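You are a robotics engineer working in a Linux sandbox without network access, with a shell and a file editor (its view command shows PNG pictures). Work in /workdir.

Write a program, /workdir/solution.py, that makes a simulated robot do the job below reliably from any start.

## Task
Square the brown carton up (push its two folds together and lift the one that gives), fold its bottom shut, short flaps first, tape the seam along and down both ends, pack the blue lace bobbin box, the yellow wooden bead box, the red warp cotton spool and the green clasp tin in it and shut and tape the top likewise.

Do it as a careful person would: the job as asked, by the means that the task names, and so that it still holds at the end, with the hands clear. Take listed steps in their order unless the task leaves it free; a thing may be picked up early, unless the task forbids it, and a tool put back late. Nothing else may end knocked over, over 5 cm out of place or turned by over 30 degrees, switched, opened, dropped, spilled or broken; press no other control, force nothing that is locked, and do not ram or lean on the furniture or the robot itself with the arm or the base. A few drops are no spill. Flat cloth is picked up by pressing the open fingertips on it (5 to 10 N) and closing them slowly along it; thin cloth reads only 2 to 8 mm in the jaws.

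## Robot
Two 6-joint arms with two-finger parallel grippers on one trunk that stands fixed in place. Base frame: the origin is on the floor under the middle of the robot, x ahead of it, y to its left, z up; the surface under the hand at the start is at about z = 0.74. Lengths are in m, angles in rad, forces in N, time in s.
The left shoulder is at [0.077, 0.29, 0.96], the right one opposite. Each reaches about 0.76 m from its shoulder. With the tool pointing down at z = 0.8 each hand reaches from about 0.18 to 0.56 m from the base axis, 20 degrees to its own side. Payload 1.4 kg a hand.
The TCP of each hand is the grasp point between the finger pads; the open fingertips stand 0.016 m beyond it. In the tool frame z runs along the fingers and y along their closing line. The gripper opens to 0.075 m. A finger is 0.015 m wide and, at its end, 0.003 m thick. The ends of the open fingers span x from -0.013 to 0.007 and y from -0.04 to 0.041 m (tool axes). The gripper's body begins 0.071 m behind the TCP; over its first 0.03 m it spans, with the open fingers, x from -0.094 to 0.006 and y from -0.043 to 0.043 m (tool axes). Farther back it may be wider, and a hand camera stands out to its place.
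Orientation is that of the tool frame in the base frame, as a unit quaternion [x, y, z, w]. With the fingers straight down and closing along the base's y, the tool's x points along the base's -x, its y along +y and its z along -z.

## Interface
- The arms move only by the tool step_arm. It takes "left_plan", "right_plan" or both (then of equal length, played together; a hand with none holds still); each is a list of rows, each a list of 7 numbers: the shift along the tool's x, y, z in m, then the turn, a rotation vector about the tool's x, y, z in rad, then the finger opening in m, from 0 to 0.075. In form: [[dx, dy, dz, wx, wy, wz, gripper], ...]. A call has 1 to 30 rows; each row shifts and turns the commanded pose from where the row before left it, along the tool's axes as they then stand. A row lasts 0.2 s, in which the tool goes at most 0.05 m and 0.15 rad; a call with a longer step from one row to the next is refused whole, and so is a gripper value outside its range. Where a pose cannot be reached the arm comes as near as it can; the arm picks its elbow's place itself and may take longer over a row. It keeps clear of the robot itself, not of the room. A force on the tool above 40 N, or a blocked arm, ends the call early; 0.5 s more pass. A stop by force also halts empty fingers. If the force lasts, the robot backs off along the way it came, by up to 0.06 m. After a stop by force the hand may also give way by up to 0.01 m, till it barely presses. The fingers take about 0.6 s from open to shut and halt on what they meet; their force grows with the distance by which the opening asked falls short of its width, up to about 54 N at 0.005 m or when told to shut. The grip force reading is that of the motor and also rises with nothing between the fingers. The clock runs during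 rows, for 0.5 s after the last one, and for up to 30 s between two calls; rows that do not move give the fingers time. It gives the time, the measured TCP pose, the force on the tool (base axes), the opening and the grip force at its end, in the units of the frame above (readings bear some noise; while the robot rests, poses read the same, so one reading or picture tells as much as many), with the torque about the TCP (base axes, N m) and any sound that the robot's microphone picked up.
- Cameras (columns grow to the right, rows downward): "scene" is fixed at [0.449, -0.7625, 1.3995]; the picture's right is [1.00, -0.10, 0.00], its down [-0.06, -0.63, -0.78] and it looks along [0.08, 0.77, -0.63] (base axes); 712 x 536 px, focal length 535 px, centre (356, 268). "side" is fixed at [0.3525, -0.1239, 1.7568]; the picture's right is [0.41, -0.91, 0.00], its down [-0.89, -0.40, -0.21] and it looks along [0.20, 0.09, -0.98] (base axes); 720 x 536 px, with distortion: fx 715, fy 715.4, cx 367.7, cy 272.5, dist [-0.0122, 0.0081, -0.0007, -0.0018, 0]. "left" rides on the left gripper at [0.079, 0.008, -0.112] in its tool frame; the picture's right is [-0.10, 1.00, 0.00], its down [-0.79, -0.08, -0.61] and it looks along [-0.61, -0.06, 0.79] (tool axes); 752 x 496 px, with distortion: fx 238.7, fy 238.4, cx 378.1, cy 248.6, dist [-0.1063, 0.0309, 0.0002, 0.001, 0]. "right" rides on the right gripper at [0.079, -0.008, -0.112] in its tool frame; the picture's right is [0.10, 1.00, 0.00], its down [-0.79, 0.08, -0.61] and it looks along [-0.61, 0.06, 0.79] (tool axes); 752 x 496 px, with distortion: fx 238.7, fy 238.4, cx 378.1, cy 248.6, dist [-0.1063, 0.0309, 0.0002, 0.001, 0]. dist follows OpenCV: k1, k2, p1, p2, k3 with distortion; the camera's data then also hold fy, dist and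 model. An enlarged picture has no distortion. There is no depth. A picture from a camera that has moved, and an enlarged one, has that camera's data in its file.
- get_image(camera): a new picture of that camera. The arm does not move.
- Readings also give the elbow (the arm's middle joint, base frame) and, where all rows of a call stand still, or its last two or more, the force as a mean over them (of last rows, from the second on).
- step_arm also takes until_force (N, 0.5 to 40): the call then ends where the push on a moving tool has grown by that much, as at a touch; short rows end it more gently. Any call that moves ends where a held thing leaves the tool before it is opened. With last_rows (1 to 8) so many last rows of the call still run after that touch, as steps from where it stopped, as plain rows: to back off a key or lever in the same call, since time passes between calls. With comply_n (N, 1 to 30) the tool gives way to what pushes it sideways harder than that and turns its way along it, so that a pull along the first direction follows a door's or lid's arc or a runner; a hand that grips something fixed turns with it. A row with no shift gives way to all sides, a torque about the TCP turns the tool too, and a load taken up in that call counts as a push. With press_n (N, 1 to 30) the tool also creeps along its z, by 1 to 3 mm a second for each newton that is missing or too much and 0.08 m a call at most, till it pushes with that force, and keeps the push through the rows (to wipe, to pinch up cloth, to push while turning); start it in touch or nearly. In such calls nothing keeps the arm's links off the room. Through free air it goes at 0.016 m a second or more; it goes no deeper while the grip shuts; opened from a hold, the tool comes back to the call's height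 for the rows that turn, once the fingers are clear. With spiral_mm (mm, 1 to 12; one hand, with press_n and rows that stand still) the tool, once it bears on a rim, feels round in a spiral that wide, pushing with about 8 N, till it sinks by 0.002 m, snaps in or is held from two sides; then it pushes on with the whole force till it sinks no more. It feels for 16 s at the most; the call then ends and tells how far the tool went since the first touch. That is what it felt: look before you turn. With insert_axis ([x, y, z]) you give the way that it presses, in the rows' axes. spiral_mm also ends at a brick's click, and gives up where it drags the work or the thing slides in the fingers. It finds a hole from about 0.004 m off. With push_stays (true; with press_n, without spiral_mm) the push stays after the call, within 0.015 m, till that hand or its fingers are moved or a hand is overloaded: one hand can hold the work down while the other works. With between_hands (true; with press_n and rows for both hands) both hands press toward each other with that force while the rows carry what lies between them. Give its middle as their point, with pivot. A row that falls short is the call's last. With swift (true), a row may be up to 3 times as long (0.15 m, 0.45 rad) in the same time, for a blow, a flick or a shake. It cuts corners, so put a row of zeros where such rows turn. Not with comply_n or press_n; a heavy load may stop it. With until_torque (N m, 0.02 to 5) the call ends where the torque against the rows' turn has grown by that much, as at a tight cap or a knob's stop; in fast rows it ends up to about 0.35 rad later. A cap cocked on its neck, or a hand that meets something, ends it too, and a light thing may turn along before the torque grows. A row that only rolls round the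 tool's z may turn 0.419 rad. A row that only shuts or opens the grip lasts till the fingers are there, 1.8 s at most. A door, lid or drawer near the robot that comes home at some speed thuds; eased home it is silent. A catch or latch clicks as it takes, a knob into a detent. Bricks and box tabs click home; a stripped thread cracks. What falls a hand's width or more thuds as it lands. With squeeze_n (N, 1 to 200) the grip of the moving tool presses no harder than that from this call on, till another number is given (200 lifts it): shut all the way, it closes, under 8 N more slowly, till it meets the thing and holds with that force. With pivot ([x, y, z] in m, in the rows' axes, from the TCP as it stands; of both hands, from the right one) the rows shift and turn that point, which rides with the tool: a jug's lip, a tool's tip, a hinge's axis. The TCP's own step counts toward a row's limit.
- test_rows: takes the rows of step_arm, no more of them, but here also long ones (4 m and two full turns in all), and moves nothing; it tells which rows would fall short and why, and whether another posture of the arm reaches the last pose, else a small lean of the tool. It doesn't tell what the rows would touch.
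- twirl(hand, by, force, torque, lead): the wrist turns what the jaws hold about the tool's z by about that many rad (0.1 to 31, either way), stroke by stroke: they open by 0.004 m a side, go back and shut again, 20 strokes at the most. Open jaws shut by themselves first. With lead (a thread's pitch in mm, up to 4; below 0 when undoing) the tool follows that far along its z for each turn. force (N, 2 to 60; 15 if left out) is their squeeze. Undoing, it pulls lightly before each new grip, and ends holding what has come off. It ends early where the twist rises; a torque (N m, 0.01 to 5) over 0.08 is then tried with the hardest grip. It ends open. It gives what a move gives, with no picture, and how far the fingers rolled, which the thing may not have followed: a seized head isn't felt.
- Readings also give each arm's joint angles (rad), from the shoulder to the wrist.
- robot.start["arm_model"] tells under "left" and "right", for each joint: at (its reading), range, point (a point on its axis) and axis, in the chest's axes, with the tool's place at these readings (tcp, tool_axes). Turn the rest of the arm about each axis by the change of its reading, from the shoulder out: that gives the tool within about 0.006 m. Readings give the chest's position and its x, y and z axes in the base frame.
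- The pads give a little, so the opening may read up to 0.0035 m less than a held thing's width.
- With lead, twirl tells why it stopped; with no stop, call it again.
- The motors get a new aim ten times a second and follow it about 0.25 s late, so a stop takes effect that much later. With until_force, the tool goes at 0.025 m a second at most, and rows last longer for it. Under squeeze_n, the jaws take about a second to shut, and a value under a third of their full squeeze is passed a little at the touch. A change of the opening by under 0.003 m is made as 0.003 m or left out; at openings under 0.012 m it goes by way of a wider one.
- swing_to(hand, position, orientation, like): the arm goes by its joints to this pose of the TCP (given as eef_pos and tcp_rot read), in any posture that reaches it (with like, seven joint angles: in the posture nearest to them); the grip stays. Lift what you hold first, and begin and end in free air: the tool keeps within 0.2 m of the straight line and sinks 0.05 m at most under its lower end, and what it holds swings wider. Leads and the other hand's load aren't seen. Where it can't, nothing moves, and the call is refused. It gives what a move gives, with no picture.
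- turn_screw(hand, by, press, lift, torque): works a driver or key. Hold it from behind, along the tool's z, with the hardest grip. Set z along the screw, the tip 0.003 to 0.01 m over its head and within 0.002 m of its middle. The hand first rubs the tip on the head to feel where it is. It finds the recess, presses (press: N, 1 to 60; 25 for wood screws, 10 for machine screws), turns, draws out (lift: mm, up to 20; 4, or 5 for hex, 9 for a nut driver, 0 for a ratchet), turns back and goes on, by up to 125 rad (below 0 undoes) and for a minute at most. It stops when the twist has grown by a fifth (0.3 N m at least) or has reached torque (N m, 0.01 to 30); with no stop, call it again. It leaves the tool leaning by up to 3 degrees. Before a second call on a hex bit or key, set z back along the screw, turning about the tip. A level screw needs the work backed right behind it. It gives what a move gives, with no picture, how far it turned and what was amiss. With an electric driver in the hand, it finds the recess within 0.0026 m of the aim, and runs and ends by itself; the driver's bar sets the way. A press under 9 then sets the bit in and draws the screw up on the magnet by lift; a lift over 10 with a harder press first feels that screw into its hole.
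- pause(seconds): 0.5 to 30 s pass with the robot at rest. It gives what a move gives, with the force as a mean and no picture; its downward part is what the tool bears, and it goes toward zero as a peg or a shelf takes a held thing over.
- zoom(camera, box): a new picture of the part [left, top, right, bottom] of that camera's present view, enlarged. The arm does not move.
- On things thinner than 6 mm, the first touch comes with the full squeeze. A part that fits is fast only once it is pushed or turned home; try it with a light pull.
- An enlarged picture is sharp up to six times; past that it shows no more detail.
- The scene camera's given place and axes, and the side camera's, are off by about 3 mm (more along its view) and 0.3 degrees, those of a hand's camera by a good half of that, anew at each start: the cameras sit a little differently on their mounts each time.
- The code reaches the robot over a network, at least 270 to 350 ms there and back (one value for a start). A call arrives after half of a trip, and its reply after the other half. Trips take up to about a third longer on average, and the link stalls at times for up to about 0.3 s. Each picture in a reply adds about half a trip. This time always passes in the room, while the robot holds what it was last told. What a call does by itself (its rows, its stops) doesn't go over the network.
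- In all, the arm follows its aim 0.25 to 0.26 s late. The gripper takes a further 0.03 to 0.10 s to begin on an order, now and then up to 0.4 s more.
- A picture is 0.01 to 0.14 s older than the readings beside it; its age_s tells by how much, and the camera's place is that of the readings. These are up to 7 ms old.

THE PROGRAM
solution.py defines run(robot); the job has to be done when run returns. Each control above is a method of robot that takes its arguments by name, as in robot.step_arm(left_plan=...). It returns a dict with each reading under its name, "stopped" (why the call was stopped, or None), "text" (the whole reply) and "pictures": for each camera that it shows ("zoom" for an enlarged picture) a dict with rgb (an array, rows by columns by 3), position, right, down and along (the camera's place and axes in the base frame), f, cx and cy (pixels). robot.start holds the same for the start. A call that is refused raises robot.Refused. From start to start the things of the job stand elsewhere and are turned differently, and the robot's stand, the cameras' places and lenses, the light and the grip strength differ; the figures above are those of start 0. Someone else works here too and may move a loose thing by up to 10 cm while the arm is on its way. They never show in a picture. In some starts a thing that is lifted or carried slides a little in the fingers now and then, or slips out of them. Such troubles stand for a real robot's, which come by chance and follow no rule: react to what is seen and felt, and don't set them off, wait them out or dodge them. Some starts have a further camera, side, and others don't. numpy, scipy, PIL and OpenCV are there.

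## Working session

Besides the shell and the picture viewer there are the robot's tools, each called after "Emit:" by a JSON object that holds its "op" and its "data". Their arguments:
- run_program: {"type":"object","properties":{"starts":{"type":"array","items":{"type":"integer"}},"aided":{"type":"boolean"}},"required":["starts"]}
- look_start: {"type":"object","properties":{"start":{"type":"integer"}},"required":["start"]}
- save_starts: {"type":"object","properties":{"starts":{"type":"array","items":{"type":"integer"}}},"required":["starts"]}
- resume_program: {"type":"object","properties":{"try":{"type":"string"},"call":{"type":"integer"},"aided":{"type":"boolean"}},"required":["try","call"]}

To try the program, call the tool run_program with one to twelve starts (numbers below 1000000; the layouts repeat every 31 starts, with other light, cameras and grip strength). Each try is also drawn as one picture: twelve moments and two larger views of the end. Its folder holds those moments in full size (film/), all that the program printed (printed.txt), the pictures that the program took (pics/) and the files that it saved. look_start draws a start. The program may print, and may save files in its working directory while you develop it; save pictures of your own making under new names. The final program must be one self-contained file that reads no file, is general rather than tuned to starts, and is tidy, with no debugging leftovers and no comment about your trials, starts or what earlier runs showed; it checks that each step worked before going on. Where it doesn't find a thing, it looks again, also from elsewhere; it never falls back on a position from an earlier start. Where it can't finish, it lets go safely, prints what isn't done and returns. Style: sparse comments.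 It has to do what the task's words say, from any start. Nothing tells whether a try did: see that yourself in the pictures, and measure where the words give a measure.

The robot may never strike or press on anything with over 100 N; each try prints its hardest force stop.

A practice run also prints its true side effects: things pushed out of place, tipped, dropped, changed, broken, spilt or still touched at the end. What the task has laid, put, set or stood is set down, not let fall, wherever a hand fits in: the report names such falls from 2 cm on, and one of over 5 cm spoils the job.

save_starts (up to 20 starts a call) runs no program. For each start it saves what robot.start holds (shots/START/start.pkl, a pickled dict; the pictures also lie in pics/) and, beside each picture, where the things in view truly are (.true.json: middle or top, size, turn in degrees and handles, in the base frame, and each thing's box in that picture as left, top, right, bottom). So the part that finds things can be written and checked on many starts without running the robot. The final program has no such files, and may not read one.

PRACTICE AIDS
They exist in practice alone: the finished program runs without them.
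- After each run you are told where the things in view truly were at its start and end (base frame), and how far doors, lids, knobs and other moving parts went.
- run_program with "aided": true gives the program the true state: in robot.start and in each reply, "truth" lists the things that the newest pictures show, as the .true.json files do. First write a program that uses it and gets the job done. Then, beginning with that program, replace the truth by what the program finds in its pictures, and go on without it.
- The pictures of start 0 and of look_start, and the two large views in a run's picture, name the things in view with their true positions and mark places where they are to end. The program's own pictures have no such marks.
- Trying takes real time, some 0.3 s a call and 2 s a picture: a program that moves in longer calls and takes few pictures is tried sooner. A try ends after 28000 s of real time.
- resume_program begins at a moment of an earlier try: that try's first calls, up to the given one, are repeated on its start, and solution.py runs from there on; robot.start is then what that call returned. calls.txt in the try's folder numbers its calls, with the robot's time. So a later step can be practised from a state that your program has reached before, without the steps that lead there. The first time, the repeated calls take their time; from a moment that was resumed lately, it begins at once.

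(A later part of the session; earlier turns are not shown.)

```bash
cd /workdir/src; cat e_find.py f_carton.py
```

```text
# ---------------------------------------------------------------- finding things

CELL = 0.005
GRID = np.stack(np.meshgrid(np.arange(0.1, 0.95, CELL), np.arange(-0.8, 0.6, CELL), indexing='ij'), axis=-1)
FAULT_SPREAD = vec(0.008, 0.015, 0.02, 0.035, 0.025, 0.045, 0.008, 0.008, 0.008, 0.004, 0.004, 0.004)
SURVEY = {'left': rad([(26, 8, 94, 62, 86, -51), (-1, 10, 109, 44, 54, -87), (81, 9, 134, 36, 145, -93),
                       (75, -1, 140, 13, 136, -83), (-8, -23, 147, 44, 40, 87), (37, 27, 86, 54, 90, 40)]),
          'right': rad([(18, 10, 100, 59, 94, -33), (7, 5, 124, 33, 77, -85), (62, -29, 147, 58, 139, -102),
                        (40, -7, 114, 61, 130, 14), (-15, 31, 88, 76, 52, 93), (-30, -2, 151, 8, 39, 96)])}


class Plan:
    """The table from above, put together from several views."""

    def __init__(self, views, height=0.02):
        points = np.dstack([GRID, np.full(GRID.shape[:2], TABLE + height)])
        self.colours = [v.colours(points) for v in views]
        self.weights = [v.sees(points.reshape(-1, 3)).reshape(GRID.shape[:2]) * v.focal[0] ** 2 * max(v.pose.p[2] - TABLE - height, 0)
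                        / np.linalg.norm(points - v.pose.p, axis=2) ** 3 for v in views]

    def share(self, test):
        return (sum(w * test(c) for c, w in zip(self.colours, self.weights)) / (sum(self.weights) + 1e-9)).astype(np.float32)

    def spots(self, parts, period=np.pi, many=3):
        """The likeliest places of a thing on the grey table, best first."""
        parts = [(np.vstack(solids), self.share(paint.covers)) for solids, paint, _ in parts if isinstance(paint, Paint)]
        span = int(max(np.linalg.norm(corners[:, :2], axis=1).max() for corners, _ in parts) / CELL) + 6
        yaws = np.arange(0, period, rad(6 if span > 25 else 18))
        scores = np.zeros((len(yaws), *GRID.shape[:2]))
        for score, yaw in zip(scores, yaws):
            for corners, share in parts:
                inside = np.zeros((2 * span + 1,) * 2, np.uint8)
                corners = flat_pose((0, 0, 0), yaw)(corners)[:, 1::-1] / CELL + span
                cv2.fillConvexPoly(inside, cv2.convexHull(np.rint(corners).astype(np.int32)), 1)
                around = cv2.dilate(inside, np.ones((11, 11))) - inside
                score += cv2.filter2D(share, -1, inside / inside.sum() - around / around.sum(), borderType=cv2.BORDER_CONSTANT)
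        best = scores.max(axis=0) * np.minimum(ndimage.uniform_filter(self.share(GREY.covers), 2 * span + 9) / 0.35, 1)
        peaks = np.argwhere((best == ndimage.maximum_filter(best, 15)) & (best > 0.04))
        peaks = sorted(map(tuple, peaks), key=lambda p: -best[p])[:many]
        log('   spots', [(GRID[p], round(best[p], 2)) for p in peaks])
        return [on_table((*GRID[p], yaws[scores[:, p[0], p[1]].argmax()])) for p in peaks]


def slots_side(views, pose):
    """The flat carton's pose, turned so that the slots of its upper layer lie on its left half."""
    def darkness(y):
        total = 0
        for v in views:
            line = pose([(x, y, 0.01) for x in (-0.11, -0.09, -0.07, 0.07, 0.09, 0.11)])
            across = line[v.sees(line)][:, None] + np.arange(-0.012, 0.0121, 0.001)[:, None] * pose.R[:, 1]
            light = v.sample(v.rgb, v.project(across))[..., 0]
            total += (1 - light.min(axis=1) / (np.median(light, axis=1) + 1)).sum()
        return total
    return pose if darkness(0.03) > darkness(-0.03) else pose.turned(UP, np.pi)


def locate(views, parts, guess, spread=(0.015, 0.15), reach=24):
    fit = Fit(views, lambda x: moved(flat_pose((x[0], x[1], guess.p[2]), x[2]), parts), numbers(guess), np.repeat(spread, (2, 1))).solve(reach)
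    return flat_pose((*fit.x[:2], guess.p[2]), fit.x[2]), fit


def find(views, name, plan=None):
    """The thing's pose on the table, or None."""
    plan = plan or Plan(views)
    best, most = None, 0.4
    for guess in plan.spots(SHAPES[name], 2 * np.pi if name == 'gun' else np.pi):
        pose, fit = locate(views, SHAPES[name], guess, (0.012, 0.2))
        if name == 'carton':
            pose, fit = locate(views, SHAPES[name], slots_side(views, pose), (0.005, 0.03), 8)
        log('   find', name, numbers(pose), round(fit.support, 2), int(fit.hits.sum()))
        if fit.support > most and fit.hits.sum() > 15:
            best, most = pose, fit.support
        if most > 0.6:
            break
    return best


def table_map(views, things):
    """For each cell of the grid, how far inside the table's open top it lies."""
    top = (Plan(views, 0).share(lambda c: GREY.covers(c) & (np.abs(np.log(c[..., 1] + 0.01)) < 0.45)) > 0.5).astype(np.uint8)
    for name, pose in things.items():
        corners = pose(np.vstack([s for solids, _, _ in SHAPES[name] for s in solids]))[:, :2]
        outline = cv2.convexHull(np.rint((corners - GRID[0, 0])[:, ::-1] / CELL).astype(np.int32))
        cv2.polylines(cv2.fillConvexPoly(top, outline, 1), [outline], True, 1, 5)
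    top = ndimage.binary_opening(ndimage.binary_fill_holes(top), iterations=3)
    return ndimage.distance_transform_edt(top) * CELL


class Robot(Arms):
    """The arms and the cameras, and where the things are."""

    def __init__(self, robot):
        super().__init__(robot)
        pictures = robot.start['pictures']
        self.mount = {h: self.reading(h).inv() * camera_pose(pictures[h]) for h in HANDS}
        self.fixed = {c: (camera_pose(p), (0.003, 0.005)) for c, p in pictures.items() if c not in HANDS}
        self.things, self.packed, self.doubts = {}, {}, []
        self.carton = self.table = self.home = None
        self.load = {h: NOTHING for h in HANDS}

    def view(self, camera, pic):
        balls = {h: arm_balls(h, self.read(h), self.opening(h), self.load[h]) for h in HANDS}
        if camera in self.fixed:
            pose, slack = self.fixed[camera]
            return View(pic, pose, np.vstack(list(balls.values())) + (0, 0, 0, 0.018), camera, slack)
        pose = self.read(camera) * self.mount[camera]
        own = balls.pop(camera)
        own = own[np.linalg.norm(own[:, :3] - pose.p, axis=1) > own[:, 3] + 0.078] + (0, 0, 0, 0.008)
        view = View(pic, pose, np.vstack([own, balls.popitem()[1] + (0, 0, 0, 0.018)]), camera)
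        view.reading = self.reading(camera)
        return view

    def look(self, *cameras):
        return [self.view(c, self.robot.get_image(camera=c)['pictures'][c]) for c in cameras]

    def aim(self, view, fault):
        return actual(view.name, view.reading, fault) * self.mount[view.name]

    def adopt(self, hand, fault, views):
        self.correct(hand, fault)
        for v in views:
            if v.name == hand:
                pose = self.aim(v, fault)
                v.balls, v.pose = placed(pose * v.pose.inv(), v.balls), pose

    def calibrate(self, views):
        """Finds the things, and from their outlines in all views the faults of the arms."""
        carton = Plan(views, 0.01).spots(SHAPES['carton'])
        if not carton:
            raise Trouble('no flat carton is in sight')
        x, spread = numbers(carton[0]), (0.012, 0.012, 0.06)
        for h in 'right', 'left':
            fit = Fit([v for v in views if v.name == h or v.name in self.fixed], lambda x: moved(on_table(x), SHAPES['carton']),
                      np.r_[x, np.zeros(12)], np.r_[spread, FAULT_SPREAD],
                      lambda x, v: self.aim(v, x[3:]) if v.name == h else v.pose).solve(42)
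            log('   arm', h, fit.x, fit.support)
            x, spread = fit.x[:3], (0.004, 0.004, 0.015)
            self.adopt(h, fit.x[3:], views)
        plan = Plan(views)
        found = {name: pose for name in SHAPES if (pose := find(views, name, plan))}
        if 'carton' not in found:
            raise Trouble('the flat carton is not seen clearly')
        faults = lambda x, h: x[12:24] if h == 'right' else x[:12]
        fit = Fit(views, lambda x: [p for k, name in enumerate(found) for p in moved(on_table(x[24 + 3 * k:]), SHAPES[name])],
                  np.r_[np.zeros(24), np.ravel([numbers(p) for p in found.values()])],
                  np.r_[FAULT_SPREAD, FAULT_SPREAD, (0.02, 0.02, 0.1) * len(found)],
                  lambda x, v: self.aim(v, faults(x, v.name)) if v.name in HANDS else v.pose)
        fit.all[:24] = np.r_[self.fault['left'], self.fault['right']]
        fit.improve(12).improve(6).improve(4)
        log('   all', fit.x[:12], fit.x[12:24], round(fit.support, 2), (fit.hits.sum(axis=1) / (fit.counts.sum(axis=1) + 1)).round(2))
        for h in HANDS:
            self.adopt(h, faults(fit.x, h), views)
        for k, v in enumerate(views):
            if v.name in self.fixed:
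                self.fixed[v.name] = fit.camera(k), (0.0015, 0.0015)
        self.things.update({name: on_table(fit.x[24 + 3 * k:]) for k, name in enumerate(found)})
        self.table = table_map(views, self.things)

    def feel(self, **poses):
        """Lowers the fingertips onto the table, and corrects their length by the height at which they bear."""
        self.move(**{h: p.shifted(0.008 * UP) for h, p in poses.items()}, step=0.02)
        for depth in np.arange(0.002, 0.025, 0.005):
            self.move(**{h: p.shifted(-depth * UP) for h, p in poses.items()}, rest=1)
            for h in [h for h, p in poses.items() if self.read(h).p[2] - p.p[2] + depth > 0.0055]:
                tips = placed(self.read(h), hand_balls(self.opening(h)))
                longer = ((tips[:, 2] - tips[:, 3]).min() - TABLE) / -poses.pop(h).R[2, 2]
                log('   longer', h, longer)
                self.mount[h] = self.mount[h].shifted((0, 0, -longer))
                self.correct(h, self.fault[h] + longer * np.eye(12)[11])
            if not poses:
                return
        raise Trouble('a fingertip found no table to stand on')

    def survey(self):
        views = [self.view(c, pic) for c, pic in self.robot.start['pictures'].items()]
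        for left, right in zip(SURVEY['left'], SURVEY['right']):
            go(self, [PLATFORM, (flat_pose((0.5, 0, TABLE), 0), (0.5, 0.8, 0.06))], left=tool('left', left), right=tool('right', right))
            views += self.look(*HANDS)
        return views


# ---------------------------------------------------------------- watching the carton

class Carton:
    """The opened carton: its pose, its skew and the angles of the flaps at both ends."""

    def __init__(self, pose, skew=0.0, upper=(0, 0, 0, 0), lower=(0, 0, 0, 0)):
        self.pose, self.skew, self.upper, self.lower = pose, skew, np.array(upper, float), np.array(lower, float)
        self.middle = pose((0, 0, -0.05))
        self.place = on_table((*self.middle[:2], bearing(pose.R[:, 1]) - np.pi / 2))
        self.tilt = np.arctan2(self.place.R[:, 0] @ pose.R[:, 2], pose.R[2, 2])
        self.support = 0.0

    def parts(self):
        return moved(self.pose, open_carton(self.skew, self.upper, self.lower))

    def bounds(self):
        return bounds(self.pose, open_carton(self.skew, self.upper, self.lower))

    def panels(self):
        """Boxes for the walls and the flaps."""
        walls = [(flat_pose((0, 0, -0.05), 0).shifted(s * vec(*at, 0)), vec(*half, 0.05)) for s in (1, -1)
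                 for at, half in (((0.07, 0), (0.0015, 0.1)), ((0, 0.1), (0.07, 0.0015)))]
        return [(self.pose * pose, half) for pose, half in walls + flaps(1, self.upper) + flaps(-1, self.lower)]

    def resting(self, place, tilt):
        """This carton on the table, its middle over the place, rolled about the seam's direction."""
        pose = place * Pose((0, 0, 0), rot_y(tilt)) * flat_pose((0, 0, 0.05), 0)
        lowest = pose(np.vstack(open_carton(self.skew, self.upper, self.lower)[0][0]))[:, 2].min()
        return Carton(pose.shifted((TABLE - lowest) * UP), self.skew, self.upper, self.lower)

    def other_end(self):
        return Carton(self.pose * Pose((0, 0, -0.1), rot_y(np.pi)), -self.skew, self.lower[[1, 0, 2, 3]], self.upper[[1, 0, 2, 3]])

    def fitted(self, views, loose=0.06, hanging=False):
        def carton(x):
            pose = self.pose.turned(self.pose.R[:, 1], x[4]).turned(UP, x[3], self.middle).shifted(x[:3])
            return Carton(pose, x[5], x[6:10], x[10:])
        spread = (0.008, 0.008, 0.008, 0.06, 0.2, 0.04) if hanging else (0.012, 0.012, 1e-4, 0.08, 1e-4, 0.04)
        fit = Fit(views, lambda x: carton(x).parts(), np.r_[np.zeros(5), self.skew, self.upper, self.lower],
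                  np.r_[spread, loose * np.ones(4), np.where(self.lower > 1, 1e-4, 0.04)]).solve()
        found = carton(fit.x)
        found.support = fit.support
        log('   carton', numbers(found.place), np.degrees([found.place.yaw, found.tilt, found.skew, *found.upper, *found.lower]).round(),
            round(fit.support, 2))
        return found

    def sought(self, views):
        """This carton where its bulk best covers what is brown in the views."""
        points = np.dstack([GRID[::3, ::3], np.full(GRID[::3, ::3].shape[:2], TABLE + 0.08)]).reshape(-1, 3)
        points = points[np.linalg.norm(points - self.middle, axis=1) < 0.42]
        seen = [points[v.sees(points)] for v in views]
        brown = [np.where(CARD.covers(v.colours(p)), 1, -1) for v, p in zip(views, seen)]
        planes = np.unique(ConvexHull(self.place.inv()(np.vstack(self.parts()[0][0]))).equations.round(3), axis=0)

        def cost(*x):
            back = on_table(x).inv()
            return -sum(b[np.isfinite(struck(planes, back(v.pose.p), (p - v.pose.p) @ back.R.T))].sum() for v, p, b in zip(views, seen, brown))
        here = numbers(self.place)
        return self.resting(on_table(cheapest(cost, *zip(here - (0.16, 0.16, 1), here + (0.16, 0.16, 1)))[0]), self.tilt)

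    def variants(self, which, angle):
        """This carton with one or both of two upper flaps at another angle."""
        return [Carton(self.pose, self.skew, np.where(np.isin(range(4), some), angle, self.upper), self.lower)
                for some in (which[:1], which[1:], which)]

    def short_flaps_down(self, view):
        """Where an upright short flap would be, a look along the seam meets the dark inside or the table."""
        def gone(y):
            points = self.pose(np.mgrid[-0.055:0.055:12j, y:y:1j, 0.012:0.058:12j].reshape(3, -1).T)
            colours = view.colours(points[view.sees(points)])
            if len(colours) < 50:
                return False
            dark, light = np.percentile(colours[:, 0] + 0.05, (5, 95))
            log('   gone', round(CARD.covers(colours).mean(), 2), round(light / dark, 1))
            return CARD.covers(colours).mean() < 0.5 or light > 5 * dark
        return gone(0.1) and gone(-0.1)

    def taped(self, views):
        """How much deeper the colour is along the seam than beside it: on top, and down both ends."""
        def contrast(points, normal):
            found = []
            for v in views:
                lines = [self.pose(vec(*points) + (x, 0, 0)) for x in (-0.048, -0.011, 0.011, 0.048)]
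                seen = np.all([v.sees(line) for line in lines], axis=0)
                facing = unit(v.pose.p - lines[1].mean(axis=0)) @ self.pose.R @ normal
                if facing > 0.35 and seen.sum() > 3:
                    depth = np.array([hue_and_depth(v.colours(line[seen]))[1] for line in lines])
                    found.append(np.percentile(depth[1:3].mean(axis=0) - depth[::3].min(axis=0), 25))
            return max(found, default=np.nan)
        top = contrast([(0, y, 0.002) for y in np.linspace(-0.085, 0.085, 12)], UP)
        return vec(top, *[contrast([(0, s * 0.1015, z) for z in np.linspace(-0.04, -0.01, 8)], vec(0, s, 0)) for s in (1, -1)])


def watching(hand, target, distance=0.25, lean=rad(38), aside=0.0):
    out = heading(bearing(target - shoulder(hand)) + aside)
    R = frame(mix(-UP, out, lean), -out)
    return eased(hand, Pose(target - R @ (-0.01, 0, distance), R))


def bounds(pose, parts):
    corners = np.vstack([s for solids, _, _ in parts for s in solids])
    return Pose(pose((corners.min(axis=0) + corners.max(axis=0)) / 2), pose.R), np.ptp(corners, axis=0) / 2


def room(A, *without):
    """Boxes that the hands keep clear of."""
    boxes = [PLATFORM, WALL] + [bounds(pose, SHAPES[name]) for name, pose in A.things.items() if name not in without]
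    return boxes + ([A.carton.bounds()] if A.carton and 'carton' not in without else [])


def look_all(A):
    return A.look(*HANDS, *A.fixed)


def step_back(A, target, aside=0.0):
    go(A, room(A), left=watching('left', target, 0.28, rad(48), rad(-20) + aside), right=watching('right', target, aside=rad(8) + aside),
       grip={h: OPEN for h in HANDS})


def inspect(A, loose=0.06):
    """Steps back from the opened carton and measures it; searches for it if it is not as supposed."""
    def merit(carton):
        return carton.support + 0.15 * (carton.lower.max() > 1 and (carton.other_end().taped(views) > 0.17).any())

    guesses, views = [A.carton] + A.doubts, []
    for aside, enough in (0, 0.49), (rad(25), 0.46), (rad(-20), 0.42):
        step_back(A, A.carton.middle, aside)
        views += look_all(A)
        found = max((g.fitted(views, loose) for g in guesses), key=merit)
        if found.support < 0.6:
            found = max([g.sought(views).fitted(views, loose).fitted(views, loose) for g in guesses] + [found], key=merit)
        if found.support > enough:
            A.carton, A.doubts = found, []
            truth(A)
            return views
    raise Trouble('the carton is not seen clearly')


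def approach(A, grip, **poses):
    """Brings the hands near the opened carton, and makes sure that it is still there."""
    go(A, room(A), grip, **poses)
    found = A.carton.fitted(look_all(A))
    if found.support < 0.35 or not found.place.near(A.carton.place, 0.015, 8):
        raise Trouble('the carton has moved')
    return found
```

```bash
cd /workdir/src; cat f_things.py g_square.py h_fold.py
```

```text
# ---------------------------------------------------------------- loose things

def seek(A, name):
    """Looks for a thing around its last place, then all over the table."""
    last = [A.things.pop(name).p] if name in A.things else []
    for target in last + [vec(0.48, y, TABLE) for y in (0.18, -0.45, -0.1)]:
        hand = min(HANDS, key=lambda h: abs(target[1] - shoulder(h)[1]))
        rest(A, other(hand))
        go(A, room(A), **{hand: watching(hand, target + 0.06 * UP, 0.24, rad(35))})
        pose = find(look_all(A), name)
        if pose:
            A.things[name] = pose
            return
    raise Trouble(f'the {name} is nowhere to be seen')


def spot(A, name, *cameras):
    """Measures a thing's place anew; tells whether it is about where it was."""
    before = A.things[name]
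    pose, fit = locate(A.look(*cameras), SHAPES[name], before, (0.012, 1e-3 if name in ROUND else 0.15))
    log('   spot', name, numbers(before), numbers(pose), round(fit.support, 2), int(fit.hits.sum()), true_of(A, name))
    if fit.support > 0.4:
        A.things[name] = pose
    else:
        seek(A, name)
    return fit.support > 0.4 and pose.near(before, 0.014, 12)


def take(A, hand, name, width, plan):
    """plan() gives the pose for the grip and the opening for the approach, from where the thing now lies."""
    for _ in range(5):
        pose, opening = plan()
        grip = A.things[name].inv() * pose
        go(A, room(A), {hand: opening}, **{hand: eased(hand, pose.back(0.075), rad(3))})
        if spot(A, name, hand):
            break
    else:
        raise Trouble(f'the {name} does not stay in one place')
    pose = A.things[name] * grip
    A.move(**{hand: pose.back(0.035)})
    error = np.clip(A.read(hand).p - A.cmd[hand].p, -0.006, 0.006)
    A.move(**{hand: pose.shifted(-0.7 * error)}, step=0.015, rest=1)
    A.jaws(hand, 0, 12 if name in ITEMS else 200)
    if not -0.008 < A.opening(hand) - width < 0.018:
        raise Trouble(f'the fingers missed the {name}')
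    A.held[hand] = name, width, pose, opening
    return pose


def release(A, hand, pose):
    opening = A.held.pop(hand)[3]
    A.load[hand] = NOTHING
    A.jaws(hand, opening)
    A.move(**{hand: eased(hand, pose.back(0.075), rad(3))})


def set_down(A, hand, pose):
    A.move(**{hand: pose.shifted(0.012 * UP)})
    A.move(**{hand: pose.shifted(-0.001 * UP)}, step=0.007, rest=1)
    release(A, hand, pose)


def outline_points(name, pose):
    centre, half = bounds(pose, SHAPES[name])
    grid = np.mgrid[-1:1:9j, -1:1:5j, 0:1].reshape(3, -1).T
    return np.column_stack([centre(grid * half)[:, :2], np.full(len(grid), TABLE + 0.005), np.zeros(len(grid))])


def free_place(A, name, wish, gap, taken=()):
    """The place nearest to the wish where a thing lies on the table, that far from all else."""
    boxes = room(A, name) + list(taken)
    for shift in sorted(np.mgrid[-0.24:0.25:0.015, -0.24:0.25:0.015, 0:1].reshape(3, -1).T, key=np.linalg.norm):
        points = outline_points(name, wish.shifted(shift))
        cells = np.rint((points[:, :2] - GRID[0, 0]) / CELL).astype(int)
        inland = ndimage.map_coordinates(A.table, cells.T, order=0)
        if np.percentile(inland, 15) > 0.012 and min(clear_of_box(points, *b) for b in boxes) > gap:
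            return wish.shifted(shift)
    raise Trouble(f'the table has no room for the {name}')


def hardship(hand, pose, opening, boxes, gap=0.006):
    """Zero for a pose well within reach and clear of everything, one at the limit of either."""
    clear = clear_of_room(arm_balls(hand, pose, opening), boxes)
    return max(0, 1 - joints(hand, pose)[1] / rad(9)) ** 2 + max(0, 1 - clear / gap) ** 2


def item_grip(name, pitch, depth, along=0.0):
    R = frame(mix(-UP, heading(0), pitch), -heading(0))
    return Pose(vec(along, 0, ITEMS[name][1][2] - depth) + R @ (0.003, 0, -0.008), R)


def plan_shift(A, hand, name, goal):
    """The easiest way to move an item; a box that lies awkwardly far out is taken askew."""
    _, width, height = ITEMS[name][1]
    boxes = room(A, name)

    def way(spin, pitch, side, askew, opening, depth, swing):
        start = A.things[name].turned(UP, spin if name in ROUND else np.pi * round(spin / np.pi))
        grip, pad, end = item_grip(name, pitch, depth), start((0, 0, height - depth)), goal.turned(UP, swing)
        return start, (start * grip).turned(start.R[:, 0], side, pad).turned(UP, askew, pad), end, end * grip

    def cost(spin, pitch, side, askew, opening, depth, swing):
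        start, pick, _, put = way(spin, pitch, side, askew, opening, depth, swing)
        wishes = pitch / 1.2, side / 0.3, askew / 0.4, (0.018 - depth) / 0.02, loose * wrap(swing, np.pi) / 0.6
        poses = put, put.back(0.075), pick.back(0.075)
        return np.square(wishes).sum() + 3 * (hardship(hand, pick, opening, boxes + [bounds(start, SHAPES[name])])
                                              + sum(hardship(hand, p, opening, boxes) for p in poses))

    loose = name not in ROUND
    x, price = cheapest(cost, (-np.pi, np.pi), (-0.5, 1.05), (-0.4 * loose, 0.4 * loose), (-0.55 * loose, 0.55 * loose),
                        (width + 0.012, min(OPEN, width + 0.03)), (0.008, 0.02), (-np.pi, np.pi))
    log('   plan', hand, name, np.degrees(x[[1, 2, 3, 6]]).round(), x[4:6], round(price, 2))
    return price, *way(*x)[1:], x[4]


def shift_item(A, name, goal):
    width = ITEMS[name][1][1]
    end = put = None

    def plan():
        nonlocal end, put
        _, pick, end, put, opening = plan_shift(A, hand, name, goal)
        return pick, opening

    for _ in range(4):
        hand = min(HANDS, key=lambda h: plan_shift(A, h, name, goal)[0] + 0.3 * SIDE[h])
        rest(A, other(hand))
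        pick, start = take(A, hand, name, width, plan), A.things[name]
        if A.opening(hand) < width + 0.004:
            break
        # Caught by its corners only, it is drawn nearer over the table.
        A.things[name] = free_place(A, name, start.shifted(0.07 * heading(bearing(shoulder(hand) - start.p))), 0.008)
        pick = pick.shifted(A.things[name].p - start.p)
        A.move(**{hand: pick}, step=0.012)
        release(A, hand, pick)
        spot(A, name, hand)
    else:
        raise Trouble(f'the {name} gives no hold')
    A.load[hand] = item_balls(name, put.inv() * end)
    A.move(**{hand: eased(hand, pick.shifted(0.065 * UP), rad(3))})
    go(A, room(A, name), **{hand: eased(hand, put.shifted(0.065 * UP), rad(3))})
    set_down(A, hand, put)
    A.things[name] = end
    spot(A, name, hand)


def item_balls(name, pose):
    length, width, height = ITEMS[name][1]
    return placed(pose, np.array([(x, 0, height / 2, 0.55 * width) for x in np.linspace(-0.5, 0.5, 3) * (length - width)]))


def rest(A, hand):
    """Takes a hand to its own side."""
    pose = watching(hand, vec(0.47, -0.24 * SIDE[hand], TABLE), 0.26, rad(25))
    if not A.cmd[hand].near(pose, 0.02, 10):
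        go(A, room(A), **{hand: pose})


# ---------------------------------------------------------------- squaring

SQUARING = on_table((0.45, -0.17, rad(3)))


def see_flat(A):
    if 'carton' not in A.things:
        seek(A, 'carton')
    step_back(A, A.things['carton'].p)
    spot(A, 'carton', *HANDS, *A.fixed)


def reach_flat(A, grip, **poses):
    go(A, room(A), grip, **poses)
    before = A.things['carton']
    if not spot(A, 'carton', *HANDS, *A.fixed):
        raise Trouble('the flat carton has moved')
    A.things['carton'] = before


def drag(A, goal):
    """Slides the flat carton under two fingertips."""
    start = A.things['carton']
    across = heading(np.pi / 2 + start.yaw - start.toward(goal, 0.5).yaw)
    spots = {h: start.inv()(start.p - SIDE[h] * 0.095 * across + 0.009 * UP) for h in HANDS}

    def pose(h, place, lift=0.0, over=0.0):
        out = unit((place(spots[h]) - shoulder(h)) * (1, 1, 0))
        beyond = over * unit(goal(spots[h]) - start(spots[h]))
        return tip_pose(place(spots[h]) + lift * UP + beyond, mix(-UP, out, leans[h]), -out)

    leans = {h: rad(10) for h in HANDS}
    for h in HANDS:
        while leans[h] < rad(40) and margin(h, [pose(h, p, lift) for p in (start, goal) for lift in (0, 0.06)]) < rad(8):
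            leans[h] += rad(4)

    reach_flat(A, {h: 0 for h in HANDS}, **{h: pose(h, start, 0.05) for h in HANDS})
    A.move(*[pose(h, start, 0.002) for h in HANDS])
    A.move(*[[pose(h, start)] * 5 + [pose(h, start.toward(goal, k / 4)) for k in range(1, 5)] + [pose(h, goal, 0, 0.012)]
             for h in HANDS], step=0.009, press_n=7)
    A.move(*[pose(h, goal, 0.06) for h in HANDS])
    for h in HANDS:
        A.reset(h)
    A.things['carton'] = goal


def square(A):
    """The left hand stops the left fold, the right hand pushes the right one and lifts it over."""
    flat = A.things['carton']
    v, u = flat.R[:, 0], -flat.R[:, 1]
    origin = flat.p - 0.07 * u
    fold_error = 0.0

    def blocker(gap, lift=0.0, tilt=27, push=0.0):
        pose = tip_pose(origin - (gap + 0.103) * u + (lift + 0.001) * UP, mix(-UP, u, rad(tilt)), -v)
        return leaning('left', pose, push * (u - 0.3 * UP))

    def lifter(angle, lean=0, push=0.0, down=0.0, lift=0.0, gap=0.0):
        fold = origin + (0.1 + gap + fold_error) * u + (0.006 + lift) * UP + 0.14 * mix(u, UP, rad(angle))
        z = mix(-UP, u, rad(lean))
        pose = tip_pose(fold + 0.011 * z + 0.0142 * mix(u, UP, rad(lean)), z, u)
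        return leaning('right', pose, -push * u - down * UP, fold)

    def squeeze(*rows):
        A.move([blocker(0.01, -0.003, push=0.65 * f) for _, _, f in rows], [lifter(*row) for row in rows], step=0.012, turn=0.05)
        return np.linalg.norm(A.read('right')((-0.013, 0, 0.01)) - A.read('left')((0, 0, TIP)))

    reach_flat(A, {'left': 0, 'right': 0.045}, left=blocker(0.012, 0.05), right=lifter(2, lift=0.05, gap=0.012))
    A.feel(left=blocker(0.012), right=lifter(2, gap=0.012))
    for lean in -10, -14, -7:
        A.move(blocker(0.012, -0.003), lifter(2, lean, gap=0.012, lift=0.003))
        A.move(right=lifter(2, lean, gap=-0.038 - fold_error, lift=0.003), step=0.008, rest=1)
        fold_error += (A.read('right').p - lifter(2, lean).p) @ u
        shut = squeeze((2, lean, 7), (2, lean, 15), (3, lean, 20))
        closer = shut - squeeze((7, lean, 23), (7, lean - 6, 23), (8, lean + 4, 23), (16, lean, 21), (26, lean, 17), (36, lean, 11))
        log('   closer', fold_error, closer)
        if 0.002 < closer < 0.03:
            break
        if closer > 0.03:
            raise Trouble('the fold slipped from the finger')
        squeeze((26, lean, 10), (14, lean, 10), (4, lean, 8), (3, lean, 0))
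        A.move(blocker(0.022, 0.002), lifter(2, lean, gap=0.02, lift=0.01), step=0.012)
    else:
        raise Trouble('the carton does not open')
    squeeze((45, -5, 7))
    plan = (55, -3, 6, 1), (65, 2, 5.5, 3), (75, 8, 5, 6), (85, 12, 4.5, 8)
    A.move(blocker(0.012, -0.002, 36), [lifter(*row) for row in plan], step=0.015)
    A.move([blocker(0.05, 0.03, 40), blocker(0.13, 0.2, 20)], step=0.04)
    plan = (95, 15, 3.5, 9), (105, 18, 2.5, 9), (115, 20, 1.5, 9), (125, 20, 1, 8), (134, 20, 1, 9)
    A.move(right=[lifter(*row) for row in plan], step=0.012)
    A.pause(4)
    plan = (130, 5), (115, 5), (100, 4), (90, 2)
    A.move(right=[lifter(a, 20, 1, down) for a, down in plan] + [lifter(85, lift=0.06, gap=0.02)], step=0.015)
    del A.things['carton']
    A.carton = Carton(Pose(origin + fold_error * u - 0.05 * v + 0.0715 * UP, frame(-v, UP)))


# ---------------------------------------------------------------- folding the flaps

TAPING = on_table((0.43, -0.145, rad(42)))


def short_pose(box, hand, angle, gap=0.003, push=0.0, arm=0.043, opening=0.065):
    """The inner fingertip behind a short flap at that angle; the outer finger hangs outside the end wall."""
    s = -SIDE[hand]
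    R = frame((np.tan(rad(30)), -s * np.tan(rad(20)), -1), -heading(rad(-10 * s)))
    flap = Pose((0, s * 0.1015, -0.003), rot((1, 0, 0), s * rad(angle)))
    tip = flap((0.015, s * gap, arm))
    pose = box * Pose(tip + s * R[:, 1] * opening / 2, R).back(TIP)
    return leaning(hand, pose, (box * flap).R @ (0, -s * push, 0), box(tip))


def spread(A):
    """Bends both short flaps outward, out of the way of the packing hand."""
    at = lambda h, *a, **k: short_pose(A.carton.pose, h, *a, **k)
    bend = lambda h, a, f: leaning(h, at(h, a, -0.003, -f, 0.052), -SIDE[h] * 3 * np.sin(rad(-a)) ** 2 * A.carton.pose.R[:, 1])
    approach(A, {h: 0.065 for h in HANDS}, **{h: at(h, 0, -0.028, arm=0.095) for h in HANDS})
    plan = (0, 0), (-10, 2.2), (-20, 3.5), (-35, 3.2), (-50, 3), (-70, 3), (-90, 3), (-60, 2), (-90, 3)
    A.move(*[[at(h, 0, -0.028, arm=0.052)] + [bend(h, a, f) for a, f in plan] for h in HANDS], step=0.012, rest=4)
    A.move(*[[at(h, a, -0.003, arm=0.052) for a in (-70, -45)] + [at(h, -20, -0.01, arm=0.095)] for h in HANDS], step=0.02)
    A.carton.upper[2:] = rad(-40)


def fold_short(A, most):
    """Creases each short flap against its end wall, and with both in the fingers brings the carton to the taping place."""
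    box, goal = A.carton.pose, A.carton.resting(TAPING, 0)
    at = lambda h, *a, **k: short_pose(box, h, *a, **k)
    pinch = 0.043 * np.sin(rad(most)) + 0.0042
    shut = lambda h, place: short_pose(place, h, most, 0.0015, opening=pinch)
    plan = (0, 0), (10, 2.5), (20, 4.2), (30, 3.8), (45, 3.5), (60, 3.2), (75, 3.2), (90, 3.3), (115, 3.5)
    against = [max(0, f * np.cos(rad(a))) for a, f in plan]
    if A.carton.upper[2:].min() < rad(-20):
        approach(A, {h: 0.065 for h in HANDS}, **{h: at(h, 0, 0.088, arm=0.02) for h in HANDS})
        A.move(*[[at(h, 0, 0.03, 1, 0.025), at(h, 0, push=2.5), at(h, 20, push=3.5), at(h, 35, push=3.5)] for h in HANDS], step=0.012)
        A.move(at('left', 0, 0.03), [at('right', 0, 0.03), at('right', 0, 0.03, arm=-0.012)], step=0.02)
        A.carton.upper[2:] = 0
    else:
        approach(A, {h: 0.065 for h in HANDS}, left=at('left', 0, 0.03), right=at('right', 0, 0.03, arm=-0.012))
    A.move([at('left', a, push=f) for a, f in plan], [at('right', 0, push=f, arm=-0.012) for f in against], step=0.01)
    A.move(shut('left', box), at('right', 0, 0.02), grip={'left': pinch}, step=0.02, rest=3, squeeze_n=10)
    A.move([leaning('left', shut('left', box), -f * box.R[:, 1]) for f in against], [at('right', a, push=f) for a, f in plan], step=0.01)
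    A.move(right=shut('right', box), grip={'right': pinch}, step=0.02, rest=3, squeeze_n=10)
    A.carton, A.carton.upper[2:] = goal, rad(90)
    A.move(*[[shut(h, box.toward(goal.pose, k / 4)) for k in range(5)] for h in HANDS], step=0.01, rest=8)
    box = goal.pose
    A.move(*[[at(h, a) for a in (115, 90, 70)] + [at(h, 70).back(0.05)] for h in HANDS], grip={h: 0.065 for h in HANDS},
           step=0.02, squeeze_n=200)


def long_pose(box, hand, angle, gap=0.004, push=0.0, arm=0.053, aside=0.0):
    """The shut fingertips behind a long flap at that angle: the left hand has the far flap, the right hand the near one."""
    s = -SIDE[hand]
    inward, across, roll = rad({'left': (40, -55, 160), 'right': (40, 20, 75)}[hand])
    flap = Pose((s * 0.0715, 0, 0), rot((0, 1, 0), -s * rad(angle)))
    pose = box * tip_pose(flap((s * gap, 0.02, arm)), (-s * np.tan(inward), np.tan(across), -1), heading(roll))
    return leaning(hand, pose, (box * flap).R @ (-s * push, 0, 0) - s * aside * box.R[:, 0])


def fold_long(A):
    box = A.carton.pose
    at = lambda h, *a, **k: long_pose(box, h, *a, **k)
    plan = (0, 0), (10, 3.5), (20, 6), (30, 5.5), (45, 5), (60, 4.5), (75, 4.5), (90, 7)
    against = [f * np.cos(rad(a)) for a, f in plan]
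    approach(A, {h: 0 for h in HANDS}, left=at('left', 0, 0.03, arm=0), right=at('right', 0, 0.03))
    A.move([at('left', 0, push=f, arm=-0.006) for f in against], [at('right', a, push=f) for a, f in plan], step=0.01)
    A.move([at('left', 0, 0.02, arm=0), at('left', 0, 0.02)], at('right', 90, push=9, arm=0.045), step=0.02)
    A.move([at('left', a, push=f) for a, f in plan], [at('right', 90, push=9, arm=0.045, aside=0.6 * f) for f in against], step=0.01)
    A.pause(2)
    log('   long tips', [box.inv()(A.read(h)((0, 0, TIP))) for h in HANDS])
    A.move(*[[at(h, a) for a in (90, 65, 40)] + [at(h, 30, 0.03)] for h in HANDS], step=0.015)
    A.carton.upper[:2] = rad(51)
    A.doubts = A.carton.variants([0, 1], 0)
```

```bash
cd /workdir/src; cat i_tape.py j_turn.py
```

```text
# ---------------------------------------------------------------- taping

def gun_grip(back, tilt, side):
    return Pose((-back, 0.033, -0.007), frame((np.sin(tilt), 0, -np.cos(tilt)), (side, 0, 0)))


WORK_GRIP = gun_grip(0.19, rad(25), 1)
HANDLE = 0.024
GUN_READY = on_table((0.43, -0.53, rad(58)))
GUN_BALLS = np.array([(-0.105, 0.058, 0, 0.059), (0, 0, 0, 0.03), (-0.04, 0.02, 0, 0.035), (-0.27, 0.033, 0, 0.022)])


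def shift_gun(A, goal):
    if 'gun' not in A.things:
        seek(A, 'gun')

    def plan():
        ends = [(p * GUN_MIDDLE).shifted(up * UP) for p in (A.things['gun'], goal) for up in (0, 0.03)]
        grips = [gun_grip(0.22, rad(tilt), -1) for tilt in range(0, 50, 5)]
        return ends[0] * max(grips, key=lambda g: min(margin('right', [p * g for p in ends]), rad(8))), 0.05

    pose = take(A, 'right', 'gun', HANDLE, plan)
    start = A.things['gun']
    A.home = A.home or start
    way = [start.toward(goal, k / 4) * start.inv() * pose for k in range(5)]
    A.move(right=[p.shifted(0.028 * UP) for p in way], step=0.02)
    set_down(A, 'right', way[-1])
    A.things['gun'] = goal
    spot(A, 'gun', 'right')


def take_gun(A):
    def plan():
        if abs(wrap(A.things['gun'].yaw - GUN_READY.yaw)) > rad(15):
            shift_gun(A, free_place(A, 'gun', GUN_READY, 0.02))
        return A.things['gun'] * GUN_MIDDLE * WORK_GRIP, 0.05

    if 'gun' not in A.things:
        seek(A, 'gun')
    pose = take(A, 'right', 'gun', HANDLE, plan)
    A.load['right'] = placed(WORK_GRIP.inv(), GUN_BALLS)
    A.move(right=pose.shifted(0.15 * UP))


def lay_gun(A):
    pose = A.held['right'][2]
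    go(A, room(A, 'gun'), right=pose.shifted(0.12 * UP))
    A.move(right=pose.shifted(0.04 * UP))
    set_down(A, 'right', pose)


def gun_pose(roller, along, lean):
    """The gun upright over its roller, its handle leaning back from the way it goes."""
    down, side = -mix(UP, along, rad(lean)), np.cross(UP, along)
    return Pose(roller, np.column_stack([down, np.cross(side, down), side]))


def taper(box, y, z, lean, force=(0, 0), x=0.0):
    roller = box((x, y, z))
    gun = gun_pose(roller, box.R[:, 1], lean)
    return leaning('right', leaning('right', gun * WORK_GRIP, 5.3 * UP, gun((-0.11, 0.05, 0))), box.R @ (0, *force), roller)


def hold_pose(box, z, y=0.075, force=0.0, against=0.0):
    return leaning('left', box * tip_pose((0, y, z), (0, -np.tan(rad(42)), -1), (0, 1, 0)), -force * UP - against * box.R[:, 1])


def keep_pose(box, z, force=0.0, y=0.04):
    return leaning('left', box * tip_pose((0.05, y, z), (-1, -0.9, -1), (0, 1, 0)), -force * UP)


def tape(A):
    """The left hand holds the flaps down; the gun goes up one end, along the seam and down the other end."""
    box = A.carton.pose
    at = lambda *a, **k: taper(box, *a, **k)
    hold = lambda against: hold_pose(box, 0.006, force=16, against=against)
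    take_gun(A)
    approach(A, {'left': 0.06}, left=hold_pose(box, 0.08))
    A.move(left=hold_pose(box, 0.045), step=0.012)
    A.move(left=[hold_pose(box, z, force=f) for z, f in ((0.035, 3), (0.02, 7), (0.006, 14))], step=0.008)
    A.carton.upper[:2] = np.pi / 2
    go(A, room(A, 'gun'), right=at(-0.17, -0.04, 0, x=-0.03))
    A.move([hold(0), hold(0), hold(5)], [at(-0.135, -0.062, 0), at(-0.115, -0.062, 0), at(-0.115, -0.062, 0, (7, 0))], step=0.008, rest=4)
    where(A)
    A.move(right=[at(-0.115, z, 0, (7, 1)) for z in (-0.055, -0.02)], step=0.004)
    A.move([hold(5), hold(4), hold(3), hold(1), hold(0)], [at(-0.115, -0.01, 0, (7, 1))]
           + [at(-0.103 - 0.012 * np.cos(a), 0.003 + 0.011 * np.sin(a), 5, (6 - 5 * np.sin(a), -7 * np.sin(a))) for a in rad([0, 30, 60, 90])]
           + [at(-0.02, 0.013, 10, (0.5, -8))], step=0.008)
    where(A)
    A.move(left=[hold_pose(box, 0.006, force=3), hold_pose(box, 0.03, 0.08)], step=0.012)
    A.move(left=keep_pose(box, 0.03), grip={'left': 0})
    A.move(left=[keep_pose(box, 0.005), keep_pose(box, 0.003, 12)], step=0.008)
    A.move(right=[at(0.04, 0.013, 15, (0.5, -7)), at(0.09, 0.013, 20, (0.5, -6)), at(0.108, 0.013, 25, (0, -2)), at(0.13, 0.008, 35),
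                  at(0.13, -0.015, 58)], step=0.009)
    A.move(right=[at(0.113, -0.015, 58), at(0.113, -0.015, 58, (-3, 0)), at(0.113, -0.06, 58, (-3, -0.5))], step=0.008)
    where(A)
    A.heard = ''
    for lean in 42, 36, 31, 26:
        A.move(right=at(0.113, -0.06, lean, (-3, 0)), step=0.008)
        if 'snap' in A.heard:
            break
    A.move([keep_pose(box, 0.003, 6), keep_pose(box, 0.005), keep_pose(box, 0.05).back(0.05)],
           [at(0.14, -0.055, 40), at(0.15, 0, 30), at(0.13, 0.06, 20)], step=0.015)
    rest(A, 'left')
    lay_gun(A)


# ---------------------------------------------------------------- moving the carton

STANDING = on_table((0.44, -0.13, rad(22)))
TURNING = on_table((0.44, -0.1, rad(-3)))
PACKING = on_table((0.44, -0.19, rad(7)))


def stand_up(A):
    """Lifts the lying carton by the upper flap of its near end and sets it down on its far end."""
    lying, goal = A.carton.pose, A.carton.resting(STANDING, 0)
    edge = Pose(lying((0.0715, 0.03 + 0.07 * A.carton.skew, 0.07)), np.column_stack([-lying.R[:, 2], lying.R[:, 1], UP]))
    z = heading(rad(10))
    grip = edge * tip_pose((0.028, 0, 0), z, np.cross(z, UP)).turned((0, 1, 0), rad(35), (0, 0, 0))
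    at = lambda ahead, up: grip.shifted(edge.R @ (ahead, 0, up))

    def hung(tilt):
        hinge = flat_pose((0.0715, 0.03, 0), 0).turned((0, 1, 0), -rad(tilt), (-0.073, 0, TABLE - goal.pose.p[2])).p
        return goal.pose * Pose(hinge - 0.058 * rot_y(rad(80))[:, 0], frame(rot_y(rad(80)) @ z, (0, -1, 0)))

    approach(A, {'right': 0.07}, right=at(-0.05, 0))
    A.move(right=at(0.008, 0), step=0.015)
    A.move(right=at(0.012, 0.025), step=0.008, grip={'right': 0}, rest=3)
    log('   flap', A.opening('right'))
    A.carton, A.doubts = goal, [A.carton]
    A.move(right=at(0.03, 0.1), step=0.02)
    above = hung(22).shifted(0.02 * UP)
    A.move(right=[A.cmd['right'].toward(above, 0.5).shifted(0.03 * UP), above], step=0.02)
    A.move(right=[hung(tilt) for tilt in (22, 15, 8, 0)], step=0.012, rest=1)
    A.jaws('right', 0.04)
    A.move(right=[eased('right', A.cmd['right'].shifted(d * UP)) for d in (0.03, 0.06)])


def carry(A, place, over=False):
    """Takes the carton by its end walls between two fingertips. To turn it over, they roll a quarter turn; its weight may swing it on."""
    start = A.carton
    pivot = vec(0, 0, -0.02 if start.lower.max() > 1 else -0.05)
    goal = start.resting(place, 0 if over else start.tilt)
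    first, last = Pose(start.pose(pivot), start.place.R), Pose(goal.pose(pivot), place.R)
    high = Pose((*last.p[:2], TABLE + 0.14), last.R)
    rolled = lambda axle, angle: axle * Pose((0, 0, 0), rot_y(angle))
    stages = [(first, start), (last, goal)] + [(rolled(axle, np.pi / 2), goal) for axle in (high, last) if over]

    def clamp(hand, stance, axle, gap=0.0, force=0.0):
        steep, slope, spin = stance
        inward = vec(0, SIDE[hand], 0)
        R = frame(mix(rot_y(slope)[:, 0], inward, steep), inward) @ rot_z(spin)
        corner = max((R @ (x, y, TIP) for x in (-0.013, 0.007) for y in (-0.003, 0.003)), key=inward.dot)
        contact = -(0.102 + gap - 0.0003 * force) * inward
        grip = axle * Pose(contact - corner, R)
        return leaning(hand, grip, axle.R @ inward * force, axle(contact)) if force else grip

    def stance_for(hand):
        boxes = [room(A, 'carton') + carton.panels() for _, carton in stages]

        def cost(*stance):
            poses = [clamp(hand, stance, axle, 0.02) for axle, _ in stages]
            wishes = (stance[0] - 0.85) ** 2 + 0.3 * over * np.cos(stance[2]) ** 2 - 0.4 * margin(hand, poses)
            return wishes + sum(hardship(hand, pose, 0, b, 0.02) for pose, b in zip(poses, boxes))
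        stance, price = cheapest(cost, (0.5, 1.15), (-0.2, 1.9), (-2, 4.5))
        log('   stance', hand, np.degrees(stance).round(), round(price, 2))
        return stance

    def hold(*axles, **options):
        A.move(*[[clamp(h, stances[h], axle, 0, 9) for axle in axles] for h in HANDS], step=0.012, turn=0.07, **options)

    stances = {h: stance_for(h) for h in HANDS}
    approach(A, {h: 0 for h in HANDS}, **{h: clamp(h, stances[h], first, 0.035) for h in HANDS})
    A.carton = goal
    A.move(*[[clamp(h, stances[h], first, *row) for row in ((0.004, 0), (0, 3), (0, 9))] for h in HANDS], step=0.01)
    end = Pose((*last.p[:2], first.p[2]), last.R)
    hold(*[first.toward(end, t).shifted(0.008 * UP) for t in np.linspace(0, 1, 5)])
    if over:
        A.doubts = [start.resting(place, tilt) for tilt in rad([90, 180, -90])]
        hold(*[rolled(high, angle) for angle in np.linspace(0, np.pi / 2, 6)], rest=8)
        views = look_all(A)
        hanging = [Carton(rolled(high, tilt) * flat_pose(-pivot, 0), start.skew, start.upper, start.lower) for tilt in rad(np.arange(-90, 71, 20))]
        tilt = max((c.fitted(views, hanging=True) for c in hanging), key=lambda c: c.support).tilt
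        true_box(A)
        A.carton = start.resting(place, 0 if tilt > -0.8 else -np.pi / 2)
        roll = np.clip(np.pi / 2 + A.carton.tilt - tilt, 0, rad(98))
        last = rolled(Pose((*high.p[:2], A.carton.pose(pivot)[2]), high.R), roll)
        hold(rolled(high, roll))
    hold(last.shifted(-0.002 * UP))
    A.move(*[[clamp(h, stances[h], last, *row) for row in ((0, 3), (0.004, 0), (0.035, 0))] for h in HANDS], step=0.008)


def bring(A, place, distance=0.025, degrees=8):
    """Sees to it that the opened carton stands at the place."""
    for _ in range(3):
        inspect(A)
        if A.carton.place.near(place, distance, degrees):
            return
        carry(A, place)
    raise Trouble('the carton does not come to its place')


def upend(A):
    for _ in range(4):
        inspect(A)
        if abs(A.carton.tilt) < 0.5:
            return
        if A.carton.place.near(TURNING, 0.07, 20):
            stand_up(A)
        else:
            carry(A, TURNING)
    raise Trouble('the carton does not stand up')


def change_ends(A):
    A.carton.upper = rad([87, 87, 95, 95])
    A.carton = A.carton.other_end()


def turn_over(A):
    for _ in range(8):
        inspect(A)
        if abs(A.carton.tilt) < 0.5:
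            return
        carry(A, TURNING, A.carton.place.near(TURNING, 0.05, 8))
    raise Trouble('the carton does not turn over')
```

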